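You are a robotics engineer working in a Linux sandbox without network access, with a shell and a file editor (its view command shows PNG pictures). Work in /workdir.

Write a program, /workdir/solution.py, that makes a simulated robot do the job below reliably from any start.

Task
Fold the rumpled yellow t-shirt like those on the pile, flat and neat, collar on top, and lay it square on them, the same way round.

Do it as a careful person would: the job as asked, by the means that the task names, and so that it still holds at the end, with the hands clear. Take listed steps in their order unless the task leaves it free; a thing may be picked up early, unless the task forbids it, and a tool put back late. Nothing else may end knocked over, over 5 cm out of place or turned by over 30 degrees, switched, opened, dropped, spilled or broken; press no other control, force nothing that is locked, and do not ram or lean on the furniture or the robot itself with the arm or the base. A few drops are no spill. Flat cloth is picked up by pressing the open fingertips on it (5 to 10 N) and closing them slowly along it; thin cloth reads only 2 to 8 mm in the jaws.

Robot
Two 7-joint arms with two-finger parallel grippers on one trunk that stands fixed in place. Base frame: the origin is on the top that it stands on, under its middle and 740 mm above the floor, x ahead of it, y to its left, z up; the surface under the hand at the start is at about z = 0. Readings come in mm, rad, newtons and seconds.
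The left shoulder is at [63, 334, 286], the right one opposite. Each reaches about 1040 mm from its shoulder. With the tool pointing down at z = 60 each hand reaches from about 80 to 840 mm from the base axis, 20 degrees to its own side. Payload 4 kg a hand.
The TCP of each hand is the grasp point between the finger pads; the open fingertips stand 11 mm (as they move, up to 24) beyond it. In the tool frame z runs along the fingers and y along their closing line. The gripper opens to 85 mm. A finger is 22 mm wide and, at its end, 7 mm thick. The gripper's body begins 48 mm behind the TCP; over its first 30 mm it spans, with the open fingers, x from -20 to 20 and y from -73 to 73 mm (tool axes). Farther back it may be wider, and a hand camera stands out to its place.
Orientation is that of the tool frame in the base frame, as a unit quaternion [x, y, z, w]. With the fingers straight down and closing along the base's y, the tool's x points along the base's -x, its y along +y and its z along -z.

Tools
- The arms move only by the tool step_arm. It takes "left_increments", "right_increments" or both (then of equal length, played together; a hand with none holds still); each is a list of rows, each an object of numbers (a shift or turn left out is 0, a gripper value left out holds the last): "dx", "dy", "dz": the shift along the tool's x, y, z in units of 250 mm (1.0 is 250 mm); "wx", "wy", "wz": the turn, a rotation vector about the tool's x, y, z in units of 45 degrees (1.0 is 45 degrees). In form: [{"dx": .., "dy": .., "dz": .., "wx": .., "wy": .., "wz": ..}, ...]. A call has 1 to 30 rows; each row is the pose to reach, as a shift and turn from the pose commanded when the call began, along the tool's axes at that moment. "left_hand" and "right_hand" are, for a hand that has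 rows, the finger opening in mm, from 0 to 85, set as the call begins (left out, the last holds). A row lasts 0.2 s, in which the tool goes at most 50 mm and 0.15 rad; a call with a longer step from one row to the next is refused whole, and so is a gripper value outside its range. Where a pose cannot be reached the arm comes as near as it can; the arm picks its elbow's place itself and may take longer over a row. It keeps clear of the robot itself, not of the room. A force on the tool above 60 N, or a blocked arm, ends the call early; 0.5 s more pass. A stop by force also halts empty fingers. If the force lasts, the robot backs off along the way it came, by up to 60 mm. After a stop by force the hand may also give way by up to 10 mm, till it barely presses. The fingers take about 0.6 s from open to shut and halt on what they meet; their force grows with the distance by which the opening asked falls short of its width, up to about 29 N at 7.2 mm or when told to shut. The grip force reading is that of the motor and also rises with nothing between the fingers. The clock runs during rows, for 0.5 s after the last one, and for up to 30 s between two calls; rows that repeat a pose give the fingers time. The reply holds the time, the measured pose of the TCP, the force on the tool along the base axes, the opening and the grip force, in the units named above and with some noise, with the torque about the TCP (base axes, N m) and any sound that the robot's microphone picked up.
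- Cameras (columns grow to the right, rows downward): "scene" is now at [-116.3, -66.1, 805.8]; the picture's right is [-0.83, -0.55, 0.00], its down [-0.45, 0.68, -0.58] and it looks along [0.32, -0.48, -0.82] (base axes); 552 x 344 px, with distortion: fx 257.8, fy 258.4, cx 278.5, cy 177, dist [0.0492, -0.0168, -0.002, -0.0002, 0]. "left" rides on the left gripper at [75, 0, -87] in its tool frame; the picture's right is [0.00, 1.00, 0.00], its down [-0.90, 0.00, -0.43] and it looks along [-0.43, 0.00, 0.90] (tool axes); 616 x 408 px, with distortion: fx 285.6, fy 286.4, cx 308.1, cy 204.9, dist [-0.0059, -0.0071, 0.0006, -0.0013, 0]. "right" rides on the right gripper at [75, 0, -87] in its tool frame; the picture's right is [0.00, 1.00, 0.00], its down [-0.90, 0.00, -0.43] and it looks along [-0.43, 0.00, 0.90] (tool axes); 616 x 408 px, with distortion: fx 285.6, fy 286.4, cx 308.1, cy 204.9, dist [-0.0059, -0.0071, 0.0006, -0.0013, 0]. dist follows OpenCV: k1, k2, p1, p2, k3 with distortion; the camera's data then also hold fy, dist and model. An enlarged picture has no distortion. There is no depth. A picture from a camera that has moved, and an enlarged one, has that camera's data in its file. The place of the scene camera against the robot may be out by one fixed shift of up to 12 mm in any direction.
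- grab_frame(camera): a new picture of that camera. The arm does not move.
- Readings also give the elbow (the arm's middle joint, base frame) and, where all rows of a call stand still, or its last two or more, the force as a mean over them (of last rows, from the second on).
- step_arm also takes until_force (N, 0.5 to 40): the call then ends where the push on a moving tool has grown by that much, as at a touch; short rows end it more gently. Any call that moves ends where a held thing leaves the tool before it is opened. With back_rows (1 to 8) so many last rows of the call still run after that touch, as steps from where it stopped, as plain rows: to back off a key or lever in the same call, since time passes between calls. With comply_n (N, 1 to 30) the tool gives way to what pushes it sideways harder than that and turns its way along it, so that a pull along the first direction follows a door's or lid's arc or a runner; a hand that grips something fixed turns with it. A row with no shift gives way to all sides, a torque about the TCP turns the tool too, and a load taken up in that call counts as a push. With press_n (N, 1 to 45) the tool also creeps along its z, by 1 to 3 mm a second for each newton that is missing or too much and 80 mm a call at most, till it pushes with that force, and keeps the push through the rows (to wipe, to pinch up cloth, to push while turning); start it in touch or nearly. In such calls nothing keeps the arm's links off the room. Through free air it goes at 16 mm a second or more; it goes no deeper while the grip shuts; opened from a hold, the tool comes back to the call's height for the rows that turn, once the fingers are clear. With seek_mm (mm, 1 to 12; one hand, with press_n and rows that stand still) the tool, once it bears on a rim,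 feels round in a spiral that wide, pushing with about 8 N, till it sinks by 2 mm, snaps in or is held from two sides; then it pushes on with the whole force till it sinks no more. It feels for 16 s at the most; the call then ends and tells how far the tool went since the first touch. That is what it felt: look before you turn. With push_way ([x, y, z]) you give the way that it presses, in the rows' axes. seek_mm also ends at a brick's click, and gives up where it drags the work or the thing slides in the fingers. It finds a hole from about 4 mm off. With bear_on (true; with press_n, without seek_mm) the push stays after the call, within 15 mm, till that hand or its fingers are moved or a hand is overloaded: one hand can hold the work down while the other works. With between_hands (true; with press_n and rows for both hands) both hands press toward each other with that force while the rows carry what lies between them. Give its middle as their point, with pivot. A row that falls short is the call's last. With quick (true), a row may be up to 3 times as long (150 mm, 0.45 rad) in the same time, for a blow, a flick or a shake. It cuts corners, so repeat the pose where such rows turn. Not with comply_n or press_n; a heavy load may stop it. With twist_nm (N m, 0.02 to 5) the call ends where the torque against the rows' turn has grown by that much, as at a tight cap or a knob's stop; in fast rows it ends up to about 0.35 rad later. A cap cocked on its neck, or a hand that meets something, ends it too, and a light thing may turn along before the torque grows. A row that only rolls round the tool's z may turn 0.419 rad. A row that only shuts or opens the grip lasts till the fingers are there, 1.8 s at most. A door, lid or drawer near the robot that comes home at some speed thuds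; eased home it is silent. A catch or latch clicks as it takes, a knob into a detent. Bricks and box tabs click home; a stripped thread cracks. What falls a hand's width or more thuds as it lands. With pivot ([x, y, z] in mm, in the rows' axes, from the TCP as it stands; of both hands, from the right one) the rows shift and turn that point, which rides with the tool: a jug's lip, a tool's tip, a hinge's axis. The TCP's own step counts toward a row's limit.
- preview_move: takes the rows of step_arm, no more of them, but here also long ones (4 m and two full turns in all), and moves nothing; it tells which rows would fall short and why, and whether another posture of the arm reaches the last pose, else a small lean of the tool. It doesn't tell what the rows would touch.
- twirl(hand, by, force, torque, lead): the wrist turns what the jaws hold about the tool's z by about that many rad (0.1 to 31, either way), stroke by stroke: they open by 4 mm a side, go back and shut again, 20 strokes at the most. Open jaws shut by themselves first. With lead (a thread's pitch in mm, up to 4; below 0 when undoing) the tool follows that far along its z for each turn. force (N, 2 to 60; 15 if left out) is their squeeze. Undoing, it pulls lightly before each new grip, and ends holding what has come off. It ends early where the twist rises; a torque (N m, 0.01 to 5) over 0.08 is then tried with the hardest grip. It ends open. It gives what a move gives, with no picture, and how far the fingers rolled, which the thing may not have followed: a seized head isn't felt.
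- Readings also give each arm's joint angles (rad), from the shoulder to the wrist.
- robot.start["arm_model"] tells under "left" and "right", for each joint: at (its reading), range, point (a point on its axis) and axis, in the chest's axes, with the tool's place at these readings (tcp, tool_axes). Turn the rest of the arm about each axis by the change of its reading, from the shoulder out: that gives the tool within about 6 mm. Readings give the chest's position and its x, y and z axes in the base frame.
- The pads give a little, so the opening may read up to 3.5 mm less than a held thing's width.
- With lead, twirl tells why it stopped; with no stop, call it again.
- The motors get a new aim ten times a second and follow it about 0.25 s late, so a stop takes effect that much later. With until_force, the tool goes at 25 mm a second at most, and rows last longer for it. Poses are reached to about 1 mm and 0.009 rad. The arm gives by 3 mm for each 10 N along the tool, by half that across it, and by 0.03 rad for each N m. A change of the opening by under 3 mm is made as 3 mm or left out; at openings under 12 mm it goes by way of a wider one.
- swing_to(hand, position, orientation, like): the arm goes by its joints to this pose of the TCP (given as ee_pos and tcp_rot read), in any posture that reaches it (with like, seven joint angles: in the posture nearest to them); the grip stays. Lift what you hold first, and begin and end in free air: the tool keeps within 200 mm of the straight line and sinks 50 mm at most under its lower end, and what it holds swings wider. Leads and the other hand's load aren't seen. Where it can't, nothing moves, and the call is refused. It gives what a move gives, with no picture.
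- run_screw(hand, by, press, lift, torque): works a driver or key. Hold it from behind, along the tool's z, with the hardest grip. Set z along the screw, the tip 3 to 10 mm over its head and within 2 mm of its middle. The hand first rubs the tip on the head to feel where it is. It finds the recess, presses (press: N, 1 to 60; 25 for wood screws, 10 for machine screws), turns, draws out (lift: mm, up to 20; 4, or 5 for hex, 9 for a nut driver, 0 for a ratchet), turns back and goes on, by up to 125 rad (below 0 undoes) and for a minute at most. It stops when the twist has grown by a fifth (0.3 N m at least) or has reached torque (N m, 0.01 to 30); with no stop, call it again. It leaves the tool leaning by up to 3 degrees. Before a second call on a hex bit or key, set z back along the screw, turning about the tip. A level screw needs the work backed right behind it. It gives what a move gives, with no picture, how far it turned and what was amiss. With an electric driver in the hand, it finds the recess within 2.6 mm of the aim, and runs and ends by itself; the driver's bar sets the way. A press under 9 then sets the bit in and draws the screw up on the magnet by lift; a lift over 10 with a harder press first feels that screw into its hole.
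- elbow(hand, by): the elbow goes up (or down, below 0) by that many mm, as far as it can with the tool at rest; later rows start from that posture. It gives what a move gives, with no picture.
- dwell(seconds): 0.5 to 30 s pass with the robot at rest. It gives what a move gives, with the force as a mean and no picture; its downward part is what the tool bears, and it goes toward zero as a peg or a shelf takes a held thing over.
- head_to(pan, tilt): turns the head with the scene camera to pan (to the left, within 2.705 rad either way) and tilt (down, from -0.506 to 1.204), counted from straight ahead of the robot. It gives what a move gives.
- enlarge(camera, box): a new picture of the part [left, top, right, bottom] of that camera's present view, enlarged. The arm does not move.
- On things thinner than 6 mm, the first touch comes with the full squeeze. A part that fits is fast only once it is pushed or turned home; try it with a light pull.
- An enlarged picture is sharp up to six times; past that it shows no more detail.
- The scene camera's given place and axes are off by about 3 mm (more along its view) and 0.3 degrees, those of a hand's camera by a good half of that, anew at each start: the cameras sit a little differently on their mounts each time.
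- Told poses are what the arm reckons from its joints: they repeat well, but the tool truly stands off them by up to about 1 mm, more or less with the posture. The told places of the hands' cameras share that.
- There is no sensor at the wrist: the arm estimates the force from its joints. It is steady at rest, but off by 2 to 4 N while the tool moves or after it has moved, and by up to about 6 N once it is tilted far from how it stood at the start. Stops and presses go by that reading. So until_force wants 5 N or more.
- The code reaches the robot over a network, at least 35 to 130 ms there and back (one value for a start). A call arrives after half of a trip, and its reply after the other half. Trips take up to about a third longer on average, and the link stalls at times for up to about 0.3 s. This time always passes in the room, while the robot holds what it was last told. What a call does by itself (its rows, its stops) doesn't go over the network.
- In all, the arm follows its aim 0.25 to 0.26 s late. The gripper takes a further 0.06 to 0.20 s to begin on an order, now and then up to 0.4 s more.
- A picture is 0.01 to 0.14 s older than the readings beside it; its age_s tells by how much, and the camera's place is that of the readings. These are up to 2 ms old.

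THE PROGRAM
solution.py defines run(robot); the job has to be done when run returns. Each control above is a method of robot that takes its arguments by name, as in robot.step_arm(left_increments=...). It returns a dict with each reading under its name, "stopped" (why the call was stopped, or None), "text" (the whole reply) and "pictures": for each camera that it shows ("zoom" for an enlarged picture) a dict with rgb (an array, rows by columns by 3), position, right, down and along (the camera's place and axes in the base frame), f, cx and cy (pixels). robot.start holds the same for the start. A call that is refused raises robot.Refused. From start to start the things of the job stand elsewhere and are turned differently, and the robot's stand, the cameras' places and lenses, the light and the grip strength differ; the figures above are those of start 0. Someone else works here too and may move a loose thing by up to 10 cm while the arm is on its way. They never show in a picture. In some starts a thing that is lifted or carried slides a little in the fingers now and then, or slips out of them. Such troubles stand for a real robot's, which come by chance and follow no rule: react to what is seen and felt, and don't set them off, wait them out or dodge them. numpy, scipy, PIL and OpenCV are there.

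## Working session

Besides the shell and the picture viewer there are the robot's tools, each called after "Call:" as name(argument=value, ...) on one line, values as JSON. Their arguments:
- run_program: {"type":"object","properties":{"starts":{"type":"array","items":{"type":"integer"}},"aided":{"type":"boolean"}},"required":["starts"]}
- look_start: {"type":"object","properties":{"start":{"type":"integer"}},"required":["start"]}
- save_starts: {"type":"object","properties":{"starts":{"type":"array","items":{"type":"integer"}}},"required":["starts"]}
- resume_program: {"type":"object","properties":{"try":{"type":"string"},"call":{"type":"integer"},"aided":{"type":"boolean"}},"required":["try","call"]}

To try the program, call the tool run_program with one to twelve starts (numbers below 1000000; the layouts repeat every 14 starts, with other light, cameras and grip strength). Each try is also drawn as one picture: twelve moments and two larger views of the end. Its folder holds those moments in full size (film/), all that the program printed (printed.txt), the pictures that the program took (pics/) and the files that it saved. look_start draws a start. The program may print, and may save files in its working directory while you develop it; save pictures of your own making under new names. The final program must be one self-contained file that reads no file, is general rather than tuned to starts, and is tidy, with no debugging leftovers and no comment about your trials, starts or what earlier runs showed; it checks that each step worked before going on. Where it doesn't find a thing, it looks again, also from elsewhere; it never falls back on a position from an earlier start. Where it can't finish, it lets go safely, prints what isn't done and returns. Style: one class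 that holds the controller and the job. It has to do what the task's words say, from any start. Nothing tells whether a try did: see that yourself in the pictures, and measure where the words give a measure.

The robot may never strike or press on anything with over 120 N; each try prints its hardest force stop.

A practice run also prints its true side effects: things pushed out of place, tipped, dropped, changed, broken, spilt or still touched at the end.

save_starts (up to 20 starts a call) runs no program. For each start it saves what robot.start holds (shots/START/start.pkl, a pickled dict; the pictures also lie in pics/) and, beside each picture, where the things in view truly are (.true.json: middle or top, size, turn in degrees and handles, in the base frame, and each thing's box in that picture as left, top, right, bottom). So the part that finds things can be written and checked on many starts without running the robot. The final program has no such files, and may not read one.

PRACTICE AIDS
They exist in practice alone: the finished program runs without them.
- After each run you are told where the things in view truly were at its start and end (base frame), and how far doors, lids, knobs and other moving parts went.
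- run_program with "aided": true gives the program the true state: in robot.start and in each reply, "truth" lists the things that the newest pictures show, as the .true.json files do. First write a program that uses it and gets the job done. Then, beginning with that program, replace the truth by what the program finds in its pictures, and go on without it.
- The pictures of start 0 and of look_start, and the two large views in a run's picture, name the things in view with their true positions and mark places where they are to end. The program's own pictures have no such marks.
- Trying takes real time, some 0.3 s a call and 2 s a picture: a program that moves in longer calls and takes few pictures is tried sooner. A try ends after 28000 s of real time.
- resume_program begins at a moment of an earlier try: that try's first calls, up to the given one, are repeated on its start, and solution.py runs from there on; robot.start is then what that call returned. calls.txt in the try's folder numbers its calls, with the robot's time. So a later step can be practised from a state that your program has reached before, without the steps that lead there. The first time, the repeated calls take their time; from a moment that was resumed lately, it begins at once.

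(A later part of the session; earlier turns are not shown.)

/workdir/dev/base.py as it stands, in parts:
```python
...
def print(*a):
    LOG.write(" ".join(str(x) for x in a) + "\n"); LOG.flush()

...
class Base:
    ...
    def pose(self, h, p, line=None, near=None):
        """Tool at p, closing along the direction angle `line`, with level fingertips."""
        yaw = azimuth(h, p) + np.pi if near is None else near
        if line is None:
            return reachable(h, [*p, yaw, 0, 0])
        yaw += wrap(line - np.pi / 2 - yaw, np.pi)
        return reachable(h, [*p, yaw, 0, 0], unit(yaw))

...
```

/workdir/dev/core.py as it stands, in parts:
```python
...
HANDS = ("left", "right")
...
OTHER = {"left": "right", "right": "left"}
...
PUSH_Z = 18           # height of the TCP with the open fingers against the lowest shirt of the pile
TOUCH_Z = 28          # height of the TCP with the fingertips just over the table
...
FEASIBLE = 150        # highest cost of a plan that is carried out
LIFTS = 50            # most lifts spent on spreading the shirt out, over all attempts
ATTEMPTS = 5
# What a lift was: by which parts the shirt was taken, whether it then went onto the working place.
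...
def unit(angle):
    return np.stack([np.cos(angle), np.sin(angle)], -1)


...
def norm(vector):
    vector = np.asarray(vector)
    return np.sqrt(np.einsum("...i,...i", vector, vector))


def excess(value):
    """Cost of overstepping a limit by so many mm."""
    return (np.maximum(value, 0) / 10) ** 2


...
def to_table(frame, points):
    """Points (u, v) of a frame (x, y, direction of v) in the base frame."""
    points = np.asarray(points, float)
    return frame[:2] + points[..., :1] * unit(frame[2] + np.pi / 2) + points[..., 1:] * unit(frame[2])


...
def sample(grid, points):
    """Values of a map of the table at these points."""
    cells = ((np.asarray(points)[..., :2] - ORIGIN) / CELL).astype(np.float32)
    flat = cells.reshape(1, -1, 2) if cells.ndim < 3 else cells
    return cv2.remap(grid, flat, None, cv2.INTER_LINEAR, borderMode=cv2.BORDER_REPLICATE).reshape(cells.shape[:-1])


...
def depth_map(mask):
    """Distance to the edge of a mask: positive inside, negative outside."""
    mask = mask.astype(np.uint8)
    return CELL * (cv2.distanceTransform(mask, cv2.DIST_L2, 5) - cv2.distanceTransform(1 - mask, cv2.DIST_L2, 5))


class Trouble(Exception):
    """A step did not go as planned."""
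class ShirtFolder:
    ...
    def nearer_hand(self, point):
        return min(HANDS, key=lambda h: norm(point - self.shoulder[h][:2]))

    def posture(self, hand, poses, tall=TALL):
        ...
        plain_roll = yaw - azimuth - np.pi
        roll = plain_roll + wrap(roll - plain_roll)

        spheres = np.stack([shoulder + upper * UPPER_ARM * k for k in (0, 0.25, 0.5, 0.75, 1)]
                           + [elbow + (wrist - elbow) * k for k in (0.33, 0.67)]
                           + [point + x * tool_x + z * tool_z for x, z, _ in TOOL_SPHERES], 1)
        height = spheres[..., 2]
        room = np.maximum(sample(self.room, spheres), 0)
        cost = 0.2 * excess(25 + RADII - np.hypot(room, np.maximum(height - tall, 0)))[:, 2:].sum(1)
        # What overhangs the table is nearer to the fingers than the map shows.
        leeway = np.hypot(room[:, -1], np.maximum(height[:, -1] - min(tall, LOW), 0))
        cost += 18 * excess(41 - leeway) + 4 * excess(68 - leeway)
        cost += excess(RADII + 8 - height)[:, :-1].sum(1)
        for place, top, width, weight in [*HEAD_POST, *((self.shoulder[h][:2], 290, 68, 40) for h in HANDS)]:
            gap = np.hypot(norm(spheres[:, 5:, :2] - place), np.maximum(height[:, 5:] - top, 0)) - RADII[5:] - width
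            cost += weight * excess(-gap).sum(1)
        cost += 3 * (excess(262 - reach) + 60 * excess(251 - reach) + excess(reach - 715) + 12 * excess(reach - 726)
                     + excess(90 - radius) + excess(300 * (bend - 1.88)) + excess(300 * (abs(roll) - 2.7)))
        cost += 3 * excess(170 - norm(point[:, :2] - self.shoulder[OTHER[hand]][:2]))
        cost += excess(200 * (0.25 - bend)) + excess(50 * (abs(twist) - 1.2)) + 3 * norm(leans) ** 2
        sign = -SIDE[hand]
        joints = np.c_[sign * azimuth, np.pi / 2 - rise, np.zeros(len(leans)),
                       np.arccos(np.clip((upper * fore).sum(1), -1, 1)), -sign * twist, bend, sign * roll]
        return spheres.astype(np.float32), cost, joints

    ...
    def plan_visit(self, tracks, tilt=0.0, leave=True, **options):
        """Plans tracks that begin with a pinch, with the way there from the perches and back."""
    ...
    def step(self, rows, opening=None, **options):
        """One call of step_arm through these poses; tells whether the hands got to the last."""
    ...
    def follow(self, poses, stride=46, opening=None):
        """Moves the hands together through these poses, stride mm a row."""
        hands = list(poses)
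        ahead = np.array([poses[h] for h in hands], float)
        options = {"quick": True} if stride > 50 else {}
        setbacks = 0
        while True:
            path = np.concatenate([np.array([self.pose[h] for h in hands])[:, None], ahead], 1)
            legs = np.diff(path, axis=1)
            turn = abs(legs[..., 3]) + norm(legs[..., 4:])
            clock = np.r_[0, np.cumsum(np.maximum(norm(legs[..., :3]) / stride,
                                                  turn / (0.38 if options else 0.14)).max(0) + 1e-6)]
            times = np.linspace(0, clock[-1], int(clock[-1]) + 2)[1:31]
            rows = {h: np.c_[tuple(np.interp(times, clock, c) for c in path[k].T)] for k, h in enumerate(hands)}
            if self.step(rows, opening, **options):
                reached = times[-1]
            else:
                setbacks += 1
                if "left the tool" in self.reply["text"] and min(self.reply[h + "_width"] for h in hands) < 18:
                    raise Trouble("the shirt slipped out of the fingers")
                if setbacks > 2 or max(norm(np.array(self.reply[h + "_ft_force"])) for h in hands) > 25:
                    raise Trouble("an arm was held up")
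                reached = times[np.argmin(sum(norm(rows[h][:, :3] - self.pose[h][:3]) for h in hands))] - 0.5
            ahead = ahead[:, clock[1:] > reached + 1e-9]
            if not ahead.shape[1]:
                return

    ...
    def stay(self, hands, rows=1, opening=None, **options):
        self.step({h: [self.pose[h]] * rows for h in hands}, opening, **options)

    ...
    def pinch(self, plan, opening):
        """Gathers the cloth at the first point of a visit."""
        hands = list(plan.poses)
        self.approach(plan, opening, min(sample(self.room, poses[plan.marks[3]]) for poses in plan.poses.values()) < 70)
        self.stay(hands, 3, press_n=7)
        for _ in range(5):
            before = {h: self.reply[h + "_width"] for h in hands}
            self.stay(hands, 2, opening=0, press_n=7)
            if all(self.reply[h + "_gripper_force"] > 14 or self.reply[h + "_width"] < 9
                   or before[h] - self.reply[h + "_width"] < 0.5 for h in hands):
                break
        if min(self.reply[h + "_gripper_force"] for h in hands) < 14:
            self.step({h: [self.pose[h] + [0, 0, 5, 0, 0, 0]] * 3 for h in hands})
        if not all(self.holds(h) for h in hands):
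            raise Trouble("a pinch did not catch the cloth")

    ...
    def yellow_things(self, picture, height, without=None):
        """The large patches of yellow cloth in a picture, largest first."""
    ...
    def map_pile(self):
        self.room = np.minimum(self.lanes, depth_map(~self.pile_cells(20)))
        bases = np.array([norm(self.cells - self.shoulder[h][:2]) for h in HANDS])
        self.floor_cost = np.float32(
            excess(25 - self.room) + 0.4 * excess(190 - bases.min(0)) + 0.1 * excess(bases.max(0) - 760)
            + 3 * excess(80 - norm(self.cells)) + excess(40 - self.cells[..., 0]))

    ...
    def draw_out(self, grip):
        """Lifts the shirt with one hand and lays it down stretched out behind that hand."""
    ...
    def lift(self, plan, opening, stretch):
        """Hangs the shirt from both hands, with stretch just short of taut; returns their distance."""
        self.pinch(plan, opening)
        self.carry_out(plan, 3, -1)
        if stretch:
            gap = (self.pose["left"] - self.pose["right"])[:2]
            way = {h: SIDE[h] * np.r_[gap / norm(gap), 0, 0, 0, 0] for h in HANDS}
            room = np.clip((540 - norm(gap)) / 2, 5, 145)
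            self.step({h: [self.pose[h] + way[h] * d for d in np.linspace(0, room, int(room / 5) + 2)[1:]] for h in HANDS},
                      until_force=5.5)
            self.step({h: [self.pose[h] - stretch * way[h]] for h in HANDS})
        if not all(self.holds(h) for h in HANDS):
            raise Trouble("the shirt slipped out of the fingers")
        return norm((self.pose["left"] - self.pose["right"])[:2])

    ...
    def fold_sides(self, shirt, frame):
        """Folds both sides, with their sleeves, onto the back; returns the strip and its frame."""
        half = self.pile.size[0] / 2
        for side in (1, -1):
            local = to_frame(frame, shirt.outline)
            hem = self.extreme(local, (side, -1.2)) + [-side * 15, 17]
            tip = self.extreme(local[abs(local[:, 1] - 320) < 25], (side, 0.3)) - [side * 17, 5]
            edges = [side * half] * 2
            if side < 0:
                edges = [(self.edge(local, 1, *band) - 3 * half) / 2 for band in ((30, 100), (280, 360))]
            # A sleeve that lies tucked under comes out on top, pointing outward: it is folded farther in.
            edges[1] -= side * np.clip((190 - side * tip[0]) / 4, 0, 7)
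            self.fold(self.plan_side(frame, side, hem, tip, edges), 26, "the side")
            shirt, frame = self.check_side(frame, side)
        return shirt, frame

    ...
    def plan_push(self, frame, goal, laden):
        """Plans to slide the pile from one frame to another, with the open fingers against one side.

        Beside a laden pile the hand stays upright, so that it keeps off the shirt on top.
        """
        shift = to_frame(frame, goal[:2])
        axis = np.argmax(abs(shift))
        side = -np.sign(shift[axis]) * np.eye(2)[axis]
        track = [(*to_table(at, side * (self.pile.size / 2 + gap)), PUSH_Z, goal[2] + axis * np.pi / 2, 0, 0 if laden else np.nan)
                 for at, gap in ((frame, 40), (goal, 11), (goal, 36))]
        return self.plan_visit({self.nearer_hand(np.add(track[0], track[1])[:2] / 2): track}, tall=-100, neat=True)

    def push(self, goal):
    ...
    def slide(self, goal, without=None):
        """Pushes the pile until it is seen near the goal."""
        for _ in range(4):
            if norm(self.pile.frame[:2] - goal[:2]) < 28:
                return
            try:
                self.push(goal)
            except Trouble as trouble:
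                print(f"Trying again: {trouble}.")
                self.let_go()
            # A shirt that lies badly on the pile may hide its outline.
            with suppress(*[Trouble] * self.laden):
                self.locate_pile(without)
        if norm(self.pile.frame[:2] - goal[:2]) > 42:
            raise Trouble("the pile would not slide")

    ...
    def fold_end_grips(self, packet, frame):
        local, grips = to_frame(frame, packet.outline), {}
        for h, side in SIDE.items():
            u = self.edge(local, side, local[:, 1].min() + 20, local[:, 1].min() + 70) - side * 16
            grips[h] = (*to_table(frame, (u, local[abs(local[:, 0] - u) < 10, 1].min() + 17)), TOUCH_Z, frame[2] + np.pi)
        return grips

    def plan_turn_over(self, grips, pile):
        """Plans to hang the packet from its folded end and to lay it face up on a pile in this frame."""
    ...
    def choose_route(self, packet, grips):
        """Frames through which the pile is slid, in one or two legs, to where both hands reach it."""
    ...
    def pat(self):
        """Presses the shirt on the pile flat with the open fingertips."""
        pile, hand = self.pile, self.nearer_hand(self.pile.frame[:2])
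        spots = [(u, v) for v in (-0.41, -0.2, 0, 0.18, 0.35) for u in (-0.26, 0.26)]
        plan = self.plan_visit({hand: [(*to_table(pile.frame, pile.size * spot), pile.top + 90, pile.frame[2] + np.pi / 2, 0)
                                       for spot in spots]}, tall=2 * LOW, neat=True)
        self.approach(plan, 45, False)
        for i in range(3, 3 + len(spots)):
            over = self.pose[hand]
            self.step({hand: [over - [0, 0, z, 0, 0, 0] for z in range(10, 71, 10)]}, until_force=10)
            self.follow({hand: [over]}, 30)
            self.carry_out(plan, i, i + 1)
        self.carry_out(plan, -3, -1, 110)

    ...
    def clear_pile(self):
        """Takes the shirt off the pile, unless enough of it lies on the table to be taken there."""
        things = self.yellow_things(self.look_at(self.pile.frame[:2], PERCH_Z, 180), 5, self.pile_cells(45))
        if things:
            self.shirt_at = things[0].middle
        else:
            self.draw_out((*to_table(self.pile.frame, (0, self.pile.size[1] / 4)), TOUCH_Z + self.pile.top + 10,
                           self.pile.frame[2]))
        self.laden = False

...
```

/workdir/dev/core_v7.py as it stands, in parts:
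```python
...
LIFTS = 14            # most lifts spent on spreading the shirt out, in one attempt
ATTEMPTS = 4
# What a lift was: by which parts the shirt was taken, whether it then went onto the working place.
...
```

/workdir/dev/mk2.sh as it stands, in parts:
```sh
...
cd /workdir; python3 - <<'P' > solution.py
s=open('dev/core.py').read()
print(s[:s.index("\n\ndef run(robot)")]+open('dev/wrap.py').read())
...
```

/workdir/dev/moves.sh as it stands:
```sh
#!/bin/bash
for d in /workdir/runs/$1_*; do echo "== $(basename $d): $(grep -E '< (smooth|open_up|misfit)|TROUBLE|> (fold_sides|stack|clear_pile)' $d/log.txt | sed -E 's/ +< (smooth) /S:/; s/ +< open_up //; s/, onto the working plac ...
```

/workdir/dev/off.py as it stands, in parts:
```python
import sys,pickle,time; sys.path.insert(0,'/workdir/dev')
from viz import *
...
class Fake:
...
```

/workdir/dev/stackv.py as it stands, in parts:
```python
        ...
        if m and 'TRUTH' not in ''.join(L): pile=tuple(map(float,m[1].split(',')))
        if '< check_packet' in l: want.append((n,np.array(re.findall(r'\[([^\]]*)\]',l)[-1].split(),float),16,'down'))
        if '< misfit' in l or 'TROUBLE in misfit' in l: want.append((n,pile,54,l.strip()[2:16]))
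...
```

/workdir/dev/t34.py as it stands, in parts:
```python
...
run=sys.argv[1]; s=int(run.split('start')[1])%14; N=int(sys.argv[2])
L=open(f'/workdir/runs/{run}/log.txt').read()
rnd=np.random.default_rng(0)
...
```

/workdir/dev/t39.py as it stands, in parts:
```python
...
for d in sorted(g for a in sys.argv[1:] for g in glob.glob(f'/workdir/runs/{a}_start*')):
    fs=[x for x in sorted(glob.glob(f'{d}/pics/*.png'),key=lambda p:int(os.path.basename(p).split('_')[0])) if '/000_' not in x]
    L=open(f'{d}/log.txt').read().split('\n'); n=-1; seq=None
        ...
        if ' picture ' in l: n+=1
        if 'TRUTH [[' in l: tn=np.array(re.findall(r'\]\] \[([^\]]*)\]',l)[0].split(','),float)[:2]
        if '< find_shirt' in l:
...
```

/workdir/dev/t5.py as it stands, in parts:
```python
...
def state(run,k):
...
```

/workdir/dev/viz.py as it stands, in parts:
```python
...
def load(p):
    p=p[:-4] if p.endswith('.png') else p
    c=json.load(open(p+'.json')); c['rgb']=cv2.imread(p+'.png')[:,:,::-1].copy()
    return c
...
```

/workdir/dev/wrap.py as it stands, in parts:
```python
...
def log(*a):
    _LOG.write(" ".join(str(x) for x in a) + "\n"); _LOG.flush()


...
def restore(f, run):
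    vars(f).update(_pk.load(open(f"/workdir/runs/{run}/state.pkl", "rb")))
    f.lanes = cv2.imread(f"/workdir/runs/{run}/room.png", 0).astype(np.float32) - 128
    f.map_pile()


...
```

```bash
cd /workdir; grep -E 'CORNERS|TRUTH \[\[' runs/043_start144/log.txt | awk '/TRUTH/{z=$NF} /CORNERS/{print $0, z}' | cut -c1-140; grep '^  #' runs/043_start144/log.txt | grep -v picture | tail -6 | cut -c1-110; tail -1 runs/043_start144/log.txt
```

```text
    CORNERS [[280, -194, 42], [270, -421, 71], [430, -421, 52], [442, -223, 50]] [346.0, -324.0, 56.0] 87.0
    CORNERS [[280, -194, 41], [268, -426, 56], [430, -421, 52], [442, -223, 50]] [346.0, -324.0, 56.0] 80.0
    CORNERS [[280, -194, 41], [268, -426, 56], [430, -422, 52], [443, -223, 50]] [346.0, -324.0, 56.0] 80.0
    CORNERS [[280, -194, 41], [268, -426, 56], [430, -422, 52], [442, -223, 50]] [346.0, -324.0, 55.0] 79.0
    CORNERS [[281, -194, 41], [267, -426, 56], [430, -422, 52], [443, -222, 51]] [346.0, -324.0, 55.0] 78.0
    CORNERS [[280, -195, 41], [267, -427, 55], [430, -422, 52], [442, -222, 50]] [346.0, -325.0, 55.0] 78.0
    CORNERS [[276, -197, 44], [266, -426, 56], [428, -422, 53], [438, -222, 50]] [344.0, -325.0, 53.0] 78.0
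    CORNERS [[261, -203, 37], [248, -423, 59], [418, -421, 53], [422, -221, 50]] [332.0, -327.0, 52.0] 78.0
  #23 [566.7] step 2 {} |r [398, -320, 126] F=[-0.4, -0.9, 0.2] w=44.8 g=0.1 j=[0.2, 0.3, 0.2, 2.1, -0.1, 0.7,
  #25 [567.9] step 3 {'right_hand': 45.0} |r [303, -320, 125] F=[-0.2, -0.4, 0.5] w=44.8 g=0.0 j=[0.2, 0.2, 0.
  #26 [569.1] step 3 {} |r [303, -320, 81] F=[-0.9, -1.3, 1.2] w=44.8 g=0.1 j=[0.2, 0.3, 0.2, 2.5, -0.2, 0.4, 
  #27 [570.2] step 2 {} |r [302, -321, 126] F=[-1.1, -1.9, 0.6] w=44.8 g=0.0 j=[0.3, 0.2, 0.3, 2.4, -0.1, 0.6,
  #29 [571.7] step 4 {} |r [302, -320, 75] F=[-1.4, -0.9, 3.3] w=44.8 g=0.5 j=[0.2, 0.3, 0.2, 2.5, -0.2, 0.3, 
  #31 [573.0] step 2 {'until_force': 10} |r [300, -321, 71] F=[-4.0, -3.3, 6.0] w=45.2 g=1.3 j=[0.2, 0.4, 0.2,
END 220.24248027801514
```

```bash
cd /workdir; export OMP_NUM_THREADS=1; for s in 102 116 130 144 158 104; do echo -n "$s: "; grep -A12 -E '< (smooth|open_up) hem to work' runs/040_start$s/log.txt >/dev/null; awk '/< (smooth|open_up) hem to work/{w=1} w&&/< flaws/{print; w=0} /> (open_up)/{w=0}' runs/040_start$s/log.txt | sed -E 's/.*\{//; s/\.[0-9]*//g; s/\}\)//' | tr '\n' '|'; echo; done
python3 - <<'P'
s=open('dev/core.py').read()
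def rep(a,b):
    global s
    assert s.count(a)==1,(a,s.count(a))
    s=s.replace(a,b)
rep('LIFTS = 50 ','LIFTS = 36 ')
rep('ATTEMPTS = 5','ATTEMPTS = 4')
# gentle pats
rep('''        """Presses the shirt on the pile flat with the open fingertips."""''',
    '''        """Pats the shirt on the pile flat, lightly: a squeeze would make it slide."""''')
rep('''            self.step({hand: [over - [0, 0, z, 0, 0, 0] for z in range(10, 71, 10)]}, until_force=10)
''','''            self.step({hand: [over - [0, 0, z, 0, 0, 0] for z in range(9, 46, 9)]}, until_force=6)
''')
# no stretch with a weak grip
rep('''        if stretch:
            gap = (self.pose["left"]''','''        if stretch and min(self.reply[h + "_gripper_force"] for h in HANDS) > 3.6:
            gap = (self.pose["left"]''')
rep('''        """Hangs the shirt from both hands, with stretch just short of taut; returns their distance."""''',
    '''        """Hangs the shirt from both hands and returns their distance.

        With stretch, and if both grips are firm, the shirt is drawn out to that many mm short of taut.
        """''')
# press until the fingers bear
rep('''        self.stay(hands, 3, press_n=7)
''','''        for _ in range(4):
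            self.stay(hands, 3, press_n=7)
            if min(self.reply[h + "_ft_force"][2] for h in hands) > 3.5:
                break
''')
rep('''            self.draw_out((*to_table(self.pile.frame, (0, self.pile.size[1] / 4)), TOUCH_Z + self.pile.top + 10,
                           self.pile.frame[2]))''','''            spot = to_table(self.pile.frame, self.random.uniform(-30, 30, 2))
            self.draw_out((*spot, TOUCH_Z + self.pile.top + 10, self.pile.frame[2]))''')
# keep the hand away from its own base
rep('''        cost += 3 * excess(170 - norm(point[:, :2] - self.shoulder[OTHER[hand]][:2]))
''','''        cost += 3 * sum(excess(gap - norm(point[:, :2] - self.shoulder[h][:2])) for h, gap in ((hand, 150), (OTHER[hand], 170)))
''')
# an unreachable pose on the way is left out
rep('''                if setbacks > 2 or max(norm(np.array(self.reply[h + "_ft_force"])) for h in hands) > 25:
                    raise Trouble("an arm was held up")
                reached = times[np.argmin(sum(norm(rows[h][:, :3] - self.pose[h][:3]) for h in hands))] - 0.5
''','''                if (setbacks > 3 or "leant on" in self.reply["text"]
                        or max(norm(np.array(self.reply[h + "_ft_force"])) for h in hands) > 25):
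                    raise Trouble("an arm was held up")
                reached = times[np.argmin(sum(norm(rows[h][:, :3] - self.pose[h][:3]) for h in hands))] - 0.5
                # A pose on the way that is missed twice is left out.
                if setbacks > 1:
                    reached = max(reached, clock[:2][-1] if len(clock) > 2 else 0)
''')
rep('clock[:2][-1] if len(clock) > 2 else 0','clock[1] * (len(clock) > 2)')
# folds a little wider at the shoulders
rep('''            edges[1] -= side * np.clip((190 - side * tip[0]) / 4, 0, 7)
''','''            edges[1] += side * (3 - np.clip((190 - side * tip[0]) / 4, 0, 7))
''')
# clearance of the sliding pile
rep('''            cost = 0
            for length in lengths:
                frame = start + [*length * unit(way), 0]
                room = sample(free, to_table(frame, rim)).min()
                if room < -35:
                    return
                cost = max(cost, 2 * excess(15 - room) + 30 * excess(-10 - room))
''','''            # What the pile stands close to, it may slide along; it keeps clear of all else.
            cost, wanted = 0, np.clip(sample(free, to_table(start, rim)) - 35, -10, 14)
            for length in lengths:
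                frame = start + [*length * unit(way), 0]
                room = sample(free, to_table(frame, rim))
                if room.min() < -35:
                    return
                cost = max(cost, (2 * excess(15 - room) + 30 * excess(wanted - room)).max())
''')
rep('''        Beside a laden pile the hand stays upright, so that it keeps off the shirt on top.
        """''','''        Beside a laden pile the hand leans only along that side, so that it keeps off the shirt on top.
        """''')
rep('''        track = [(*to_table(at, side * (self.pile.size / 2 + gap)), PUSH_Z, goal[2] + axis * np.pi / 2, 0, 0 if laden else np.nan)
                 for at, gap in ((frame, 40), (goal, 11), (goal, 36))]
        return self.plan_visit({self.nearer_hand(np.add(track[0], track[1])[:2] / 2): track}, tall=-100, neat=True)
''','''        points = [to_table(at, side * (self.pile.size / 2 + gap)) for at, gap in ((frame, 40), (goal, 11), (goal, 36))]
        hand, best = self.nearer_hand((points[0] + points[1]) / 2), None
        for lean in (0, 0.13, -0.13):
            if best is None or best.cost > 40:
                track = [(*point, PUSH_Z + 30 * abs(lean), goal[2] + axis * np.pi / 2, lean, 0 if laden else np.nan)
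                         for point in points]
                plan = self.plan_visit({hand: track}, -lean, tall=-100, neat=True)
                best = plan if best is None or plan.cost < best.cost else best
        return best
''')
open('dev/core.py','w').write(s)
P
cat > dev/t40.py <<'P'
import sys,re; sys.path.insert(0,'/workdir/dev')
from off import *
for run in sys.argv[1:]:
    d=f'/workdir/runs/{run}'; f=ShirtFolder(Fake(0))
    st=pickle.load(open(d+'/state.pkl','rb')); vars(f).update(st)
    f.lanes=cv2.imread(d+'/room.png',0).astype(np.float32)-128; f.map_pile()
    fs=[x for x in sorted(glob.glob(f'{d}/pics/*.png'),key=lambda p:int(os.path.basename(p).split('_')[0])) if '/000_' not in x]
    n=-1; old=[]
    for l in open(d+'/log.txt'):
        if ' picture ' in l: n+=1
        if '< check_packet' in l: m=n; fr=np.array(re.findall(r'\[([^\]]*)\]',l)[-1].split(),float)
        if '< choose_route' in l: old=l.strip()
    pk=min(f.yellow_things(load(fs[m]),16),key=lambda t:norm(t.middle-fr[:2])); pk.depth=depth_map(pk.mask)
    t=time.time(); g=f.fold_end_grips(pk,fr); r=f.choose_route(pk,g); t=time.time()-t
    print(run[4:],'old',re.sub(r'\.\d+| +-?\d\.\d*\]','',old[15:]),'new',[np.round(x[:2]).astype(int).tolist() for x in r],'push',[int(f.plan_push(a,b,False).cost) for a,b in zip(r,r[1:])],[int(f.plan_push(b,a,True).cost) for a,b in zip(r,r[1:])],'turn',int(f.plan_turn_over(g,r[-1]).cost),'%.0fs'%t)
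    if '158' in run: print(f.plan_push(np.array([349.7,-495,1.62]),np.array([580.35,-487.3,1.61]),True).cost,f.plan_push(np.array([335,-495,1.62]),np.array([580.35,-487.3,1.61]),True).cost)
P
python3 dev/t40.py 040_start{116,144,158,104,108,109,100,105}
```

```text
102: sides=6 top=5 hem=2 sleeves=39|sides=8 top=10 hem=2 sleeves=64|sides=11 top=13 hem=4 sleeves=68|
116: sides=3 top=6 hem=0 sleeves=79|sides=5 top=10 hem=21 sleeves=68|sides=4 top=11 hem=3 sleeves=47|
130: sides=7 top=4 hem=8 sleeves=58|sides=10 top=12 hem=24 sleeves=51|sides=4 top=6 hem=7 sleeves=39|sides=5 top=11 hem=16 sleeves=46|
144: sides=13 top=6 hem=5 sleeves=41|sides=8 top=7 hem=27 sleeves=48|sides=2 top=7 hem=9 sleeves=56|
158: sides=3 top=4 hem=0 sleeves=40|sides=4 top=11 hem=0 sleeves=65|sides=20 top=13 hem=32 sleeves=82|sides=5 top=8 hem=5 sleeves=50|
104: sides=4 top=6 hem=7 sleeves=60|sides=4 top=5 hem=2 sleeves=35|
start116 old ([ 581 -486, [ 381 -494, [ 373 -314) new [[581, -486], [361, -495], [355, -345]] push [2, 4] [2, 5] turn 44 11sTraceback (most recent call last):
  File "/workdir/dev/t40.py", line 14, in <module>
    t=time.time(); g=f.fold_end_grips(pk,fr); r=f.choose_route(pk,g); t=time.time()-t
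                                                ~~~~~~~~~~~~~~^^^^^^
  File "/workdir/dev/core.py", line 1309, in choose_route
    raise Trouble("the pile cannot be brought within reach of both hands")
core.Trouble: the pile cannot be brought within reach of both hands
```

```bash
cd /workdir; export OMP_NUM_THREADS=1; python3 - <<'P'
s=open('dev/t40.py').read()
s=s.replace("        if '< choose_route' in l: old=l.strip()\n","""        if '< choose_route' in l: old=l.strip(); f.pile.frame=np.array(re.findall(r'\\[([^\\]]*)\\]',l)[0].split(),float); f.map_pile()\n""")
open('dev/t40.py','w').write(s)
P
python3 dev/t40.py 040_start{144,158,104,108,109,100,105,111} 039_start{60,57,66,67}
```

```text
Traceback (most recent call last):
  File "/workdir/dev/t40.py", line 14, in <module>
    t=time.time(); g=f.fold_end_grips(pk,fr); r=f.choose_route(pk,g); t=time.time()-t
                                                ~~~~~~~~~~~~~~^^^^^^
  File "/workdir/dev/core.py", line 1309, in choose_route
    raise Trouble("the pile cannot be brought within reach of both hands")
core.Trouble: the pile cannot be brought within reach of both hands
```

```bash
cd /workdir; ls; ls dev | head -100; wc -l dev/core.py; cat dev/t40.py; cat dev/mk2.sh; cat dev/job37.py
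```

```text
__pycache__
dev
pics
runs
shots
solution.py
start0
v
__pycache__
base.py
core.py
core_v1.py
core_v2.py
core_v3.py
core_v4.py
core_v5.py
core_v6.py
core_v7.py
core_v8.py
core_v9.py
dry.py
endv.py
job25.py
job29.py
job30.py
job31.py
job32.py
job33.py
job35.py
job36.py
job37.py
job41.py
job42.py
job43.py
last.sh
layv.py
mk.sh
mk2.sh
moves.sh
near.py
off.py
prof.py
shots.py
smoke.py
stackv.py
t1.py
t10.py
t11.py
t12.py
t13.py
t14.py
t15.py
t16.py
t17.py
t18.py
t19.py
t2.py
t20.py
t21.py
t22.py
t23.py
t24.py
t25.py
t26.py
t27.py
t28.py
t29.py
t3.py
t30.py
t31.py
t32.py
t33.py
t34.py
t35.py
t36.py
t37.py
t38.py
t39.py
t4.py
t40.py
t5.py
t6.py
t7.py
t8.py
t9.py
viz.py
wrap.py
1408 dev/core.py
import sys,re; sys.path.insert(0,'/workdir/dev')
from off import *
for run in sys.argv[1:]:
    d=f'/workdir/runs/{run}'; f=ShirtFolder(Fake(0))
    st=pickle.load(open(d+'/state.pkl','rb')); vars(f).update(st)
    f.lanes=cv2.imread(d+'/room.png',0).astype(np.float32)-128; f.map_pile()
    fs=[x for x in sorted(glob.glob(f'{d}/pics/*.png'),key=lambda p:int(os.path.basename(p).split('_')[0])) if '/000_' not in x]
    n=-1; old=[]
    for l in open(d+'/log.txt'):
        if ' picture ' in l: n+=1
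        if '< check_packet' in l: m=n; fr=np.array(re.findall(r'\[([^\]]*)\]',l)[-1].split(),float)
        if '< choose_route' in l: old=l.strip(); f.pile.frame=np.array(re.findall(r'\[([^\]]*)\]',l)[0].split(),float); f.map_pile()
    pk=min(f.yellow_things(load(fs[m]),16),key=lambda t:norm(t.middle-fr[:2])); pk.depth=depth_map(pk.mask)
    t=time.time(); g=f.fold_end_grips(pk,fr); r=f.choose_route(pk,g); t=time.time()-t
    print(run[4:],'old',re.sub(r'\.\d+| +-?\d\.\d*\]','',old[15:]),'new',[np.round(x[:2]).astype(int).tolist() for x in r],'push',[int(f.plan_push(a,b,False).cost) for a,b in zip(r,r[1:])],[int(f.plan_push(b,a,True).cost) for a,b in zip(r,r[1:])],'turn',int(f.plan_turn_over(g,r[-1]).cost),'%.0fs'%t)
    if '158' in run: print(f.plan_push(np.array([349.7,-495,1.62]),np.array([580.35,-487.3,1.61]),True).cost,f.plan_push(np.array([335,-495,1.62]),np.array([580.35,-487.3,1.61]),True).cost)
#!/bin/bash
# usage: mk2.sh <<< 'def job(f): ...'
cd /workdir; python3 - <<'P' > solution.py
s=open('dev/core.py').read()
print(s[:s.index("\n\ndef run(robot)")]+open('dev/wrap.py').read())
P
cat >> solution.py; python3 -m py_compile solution.py
def job(f):
    global ATTEMPTS, LIFTS
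    ATTEMPTS, LIFTS = 2, 21
    f.do_job()
```

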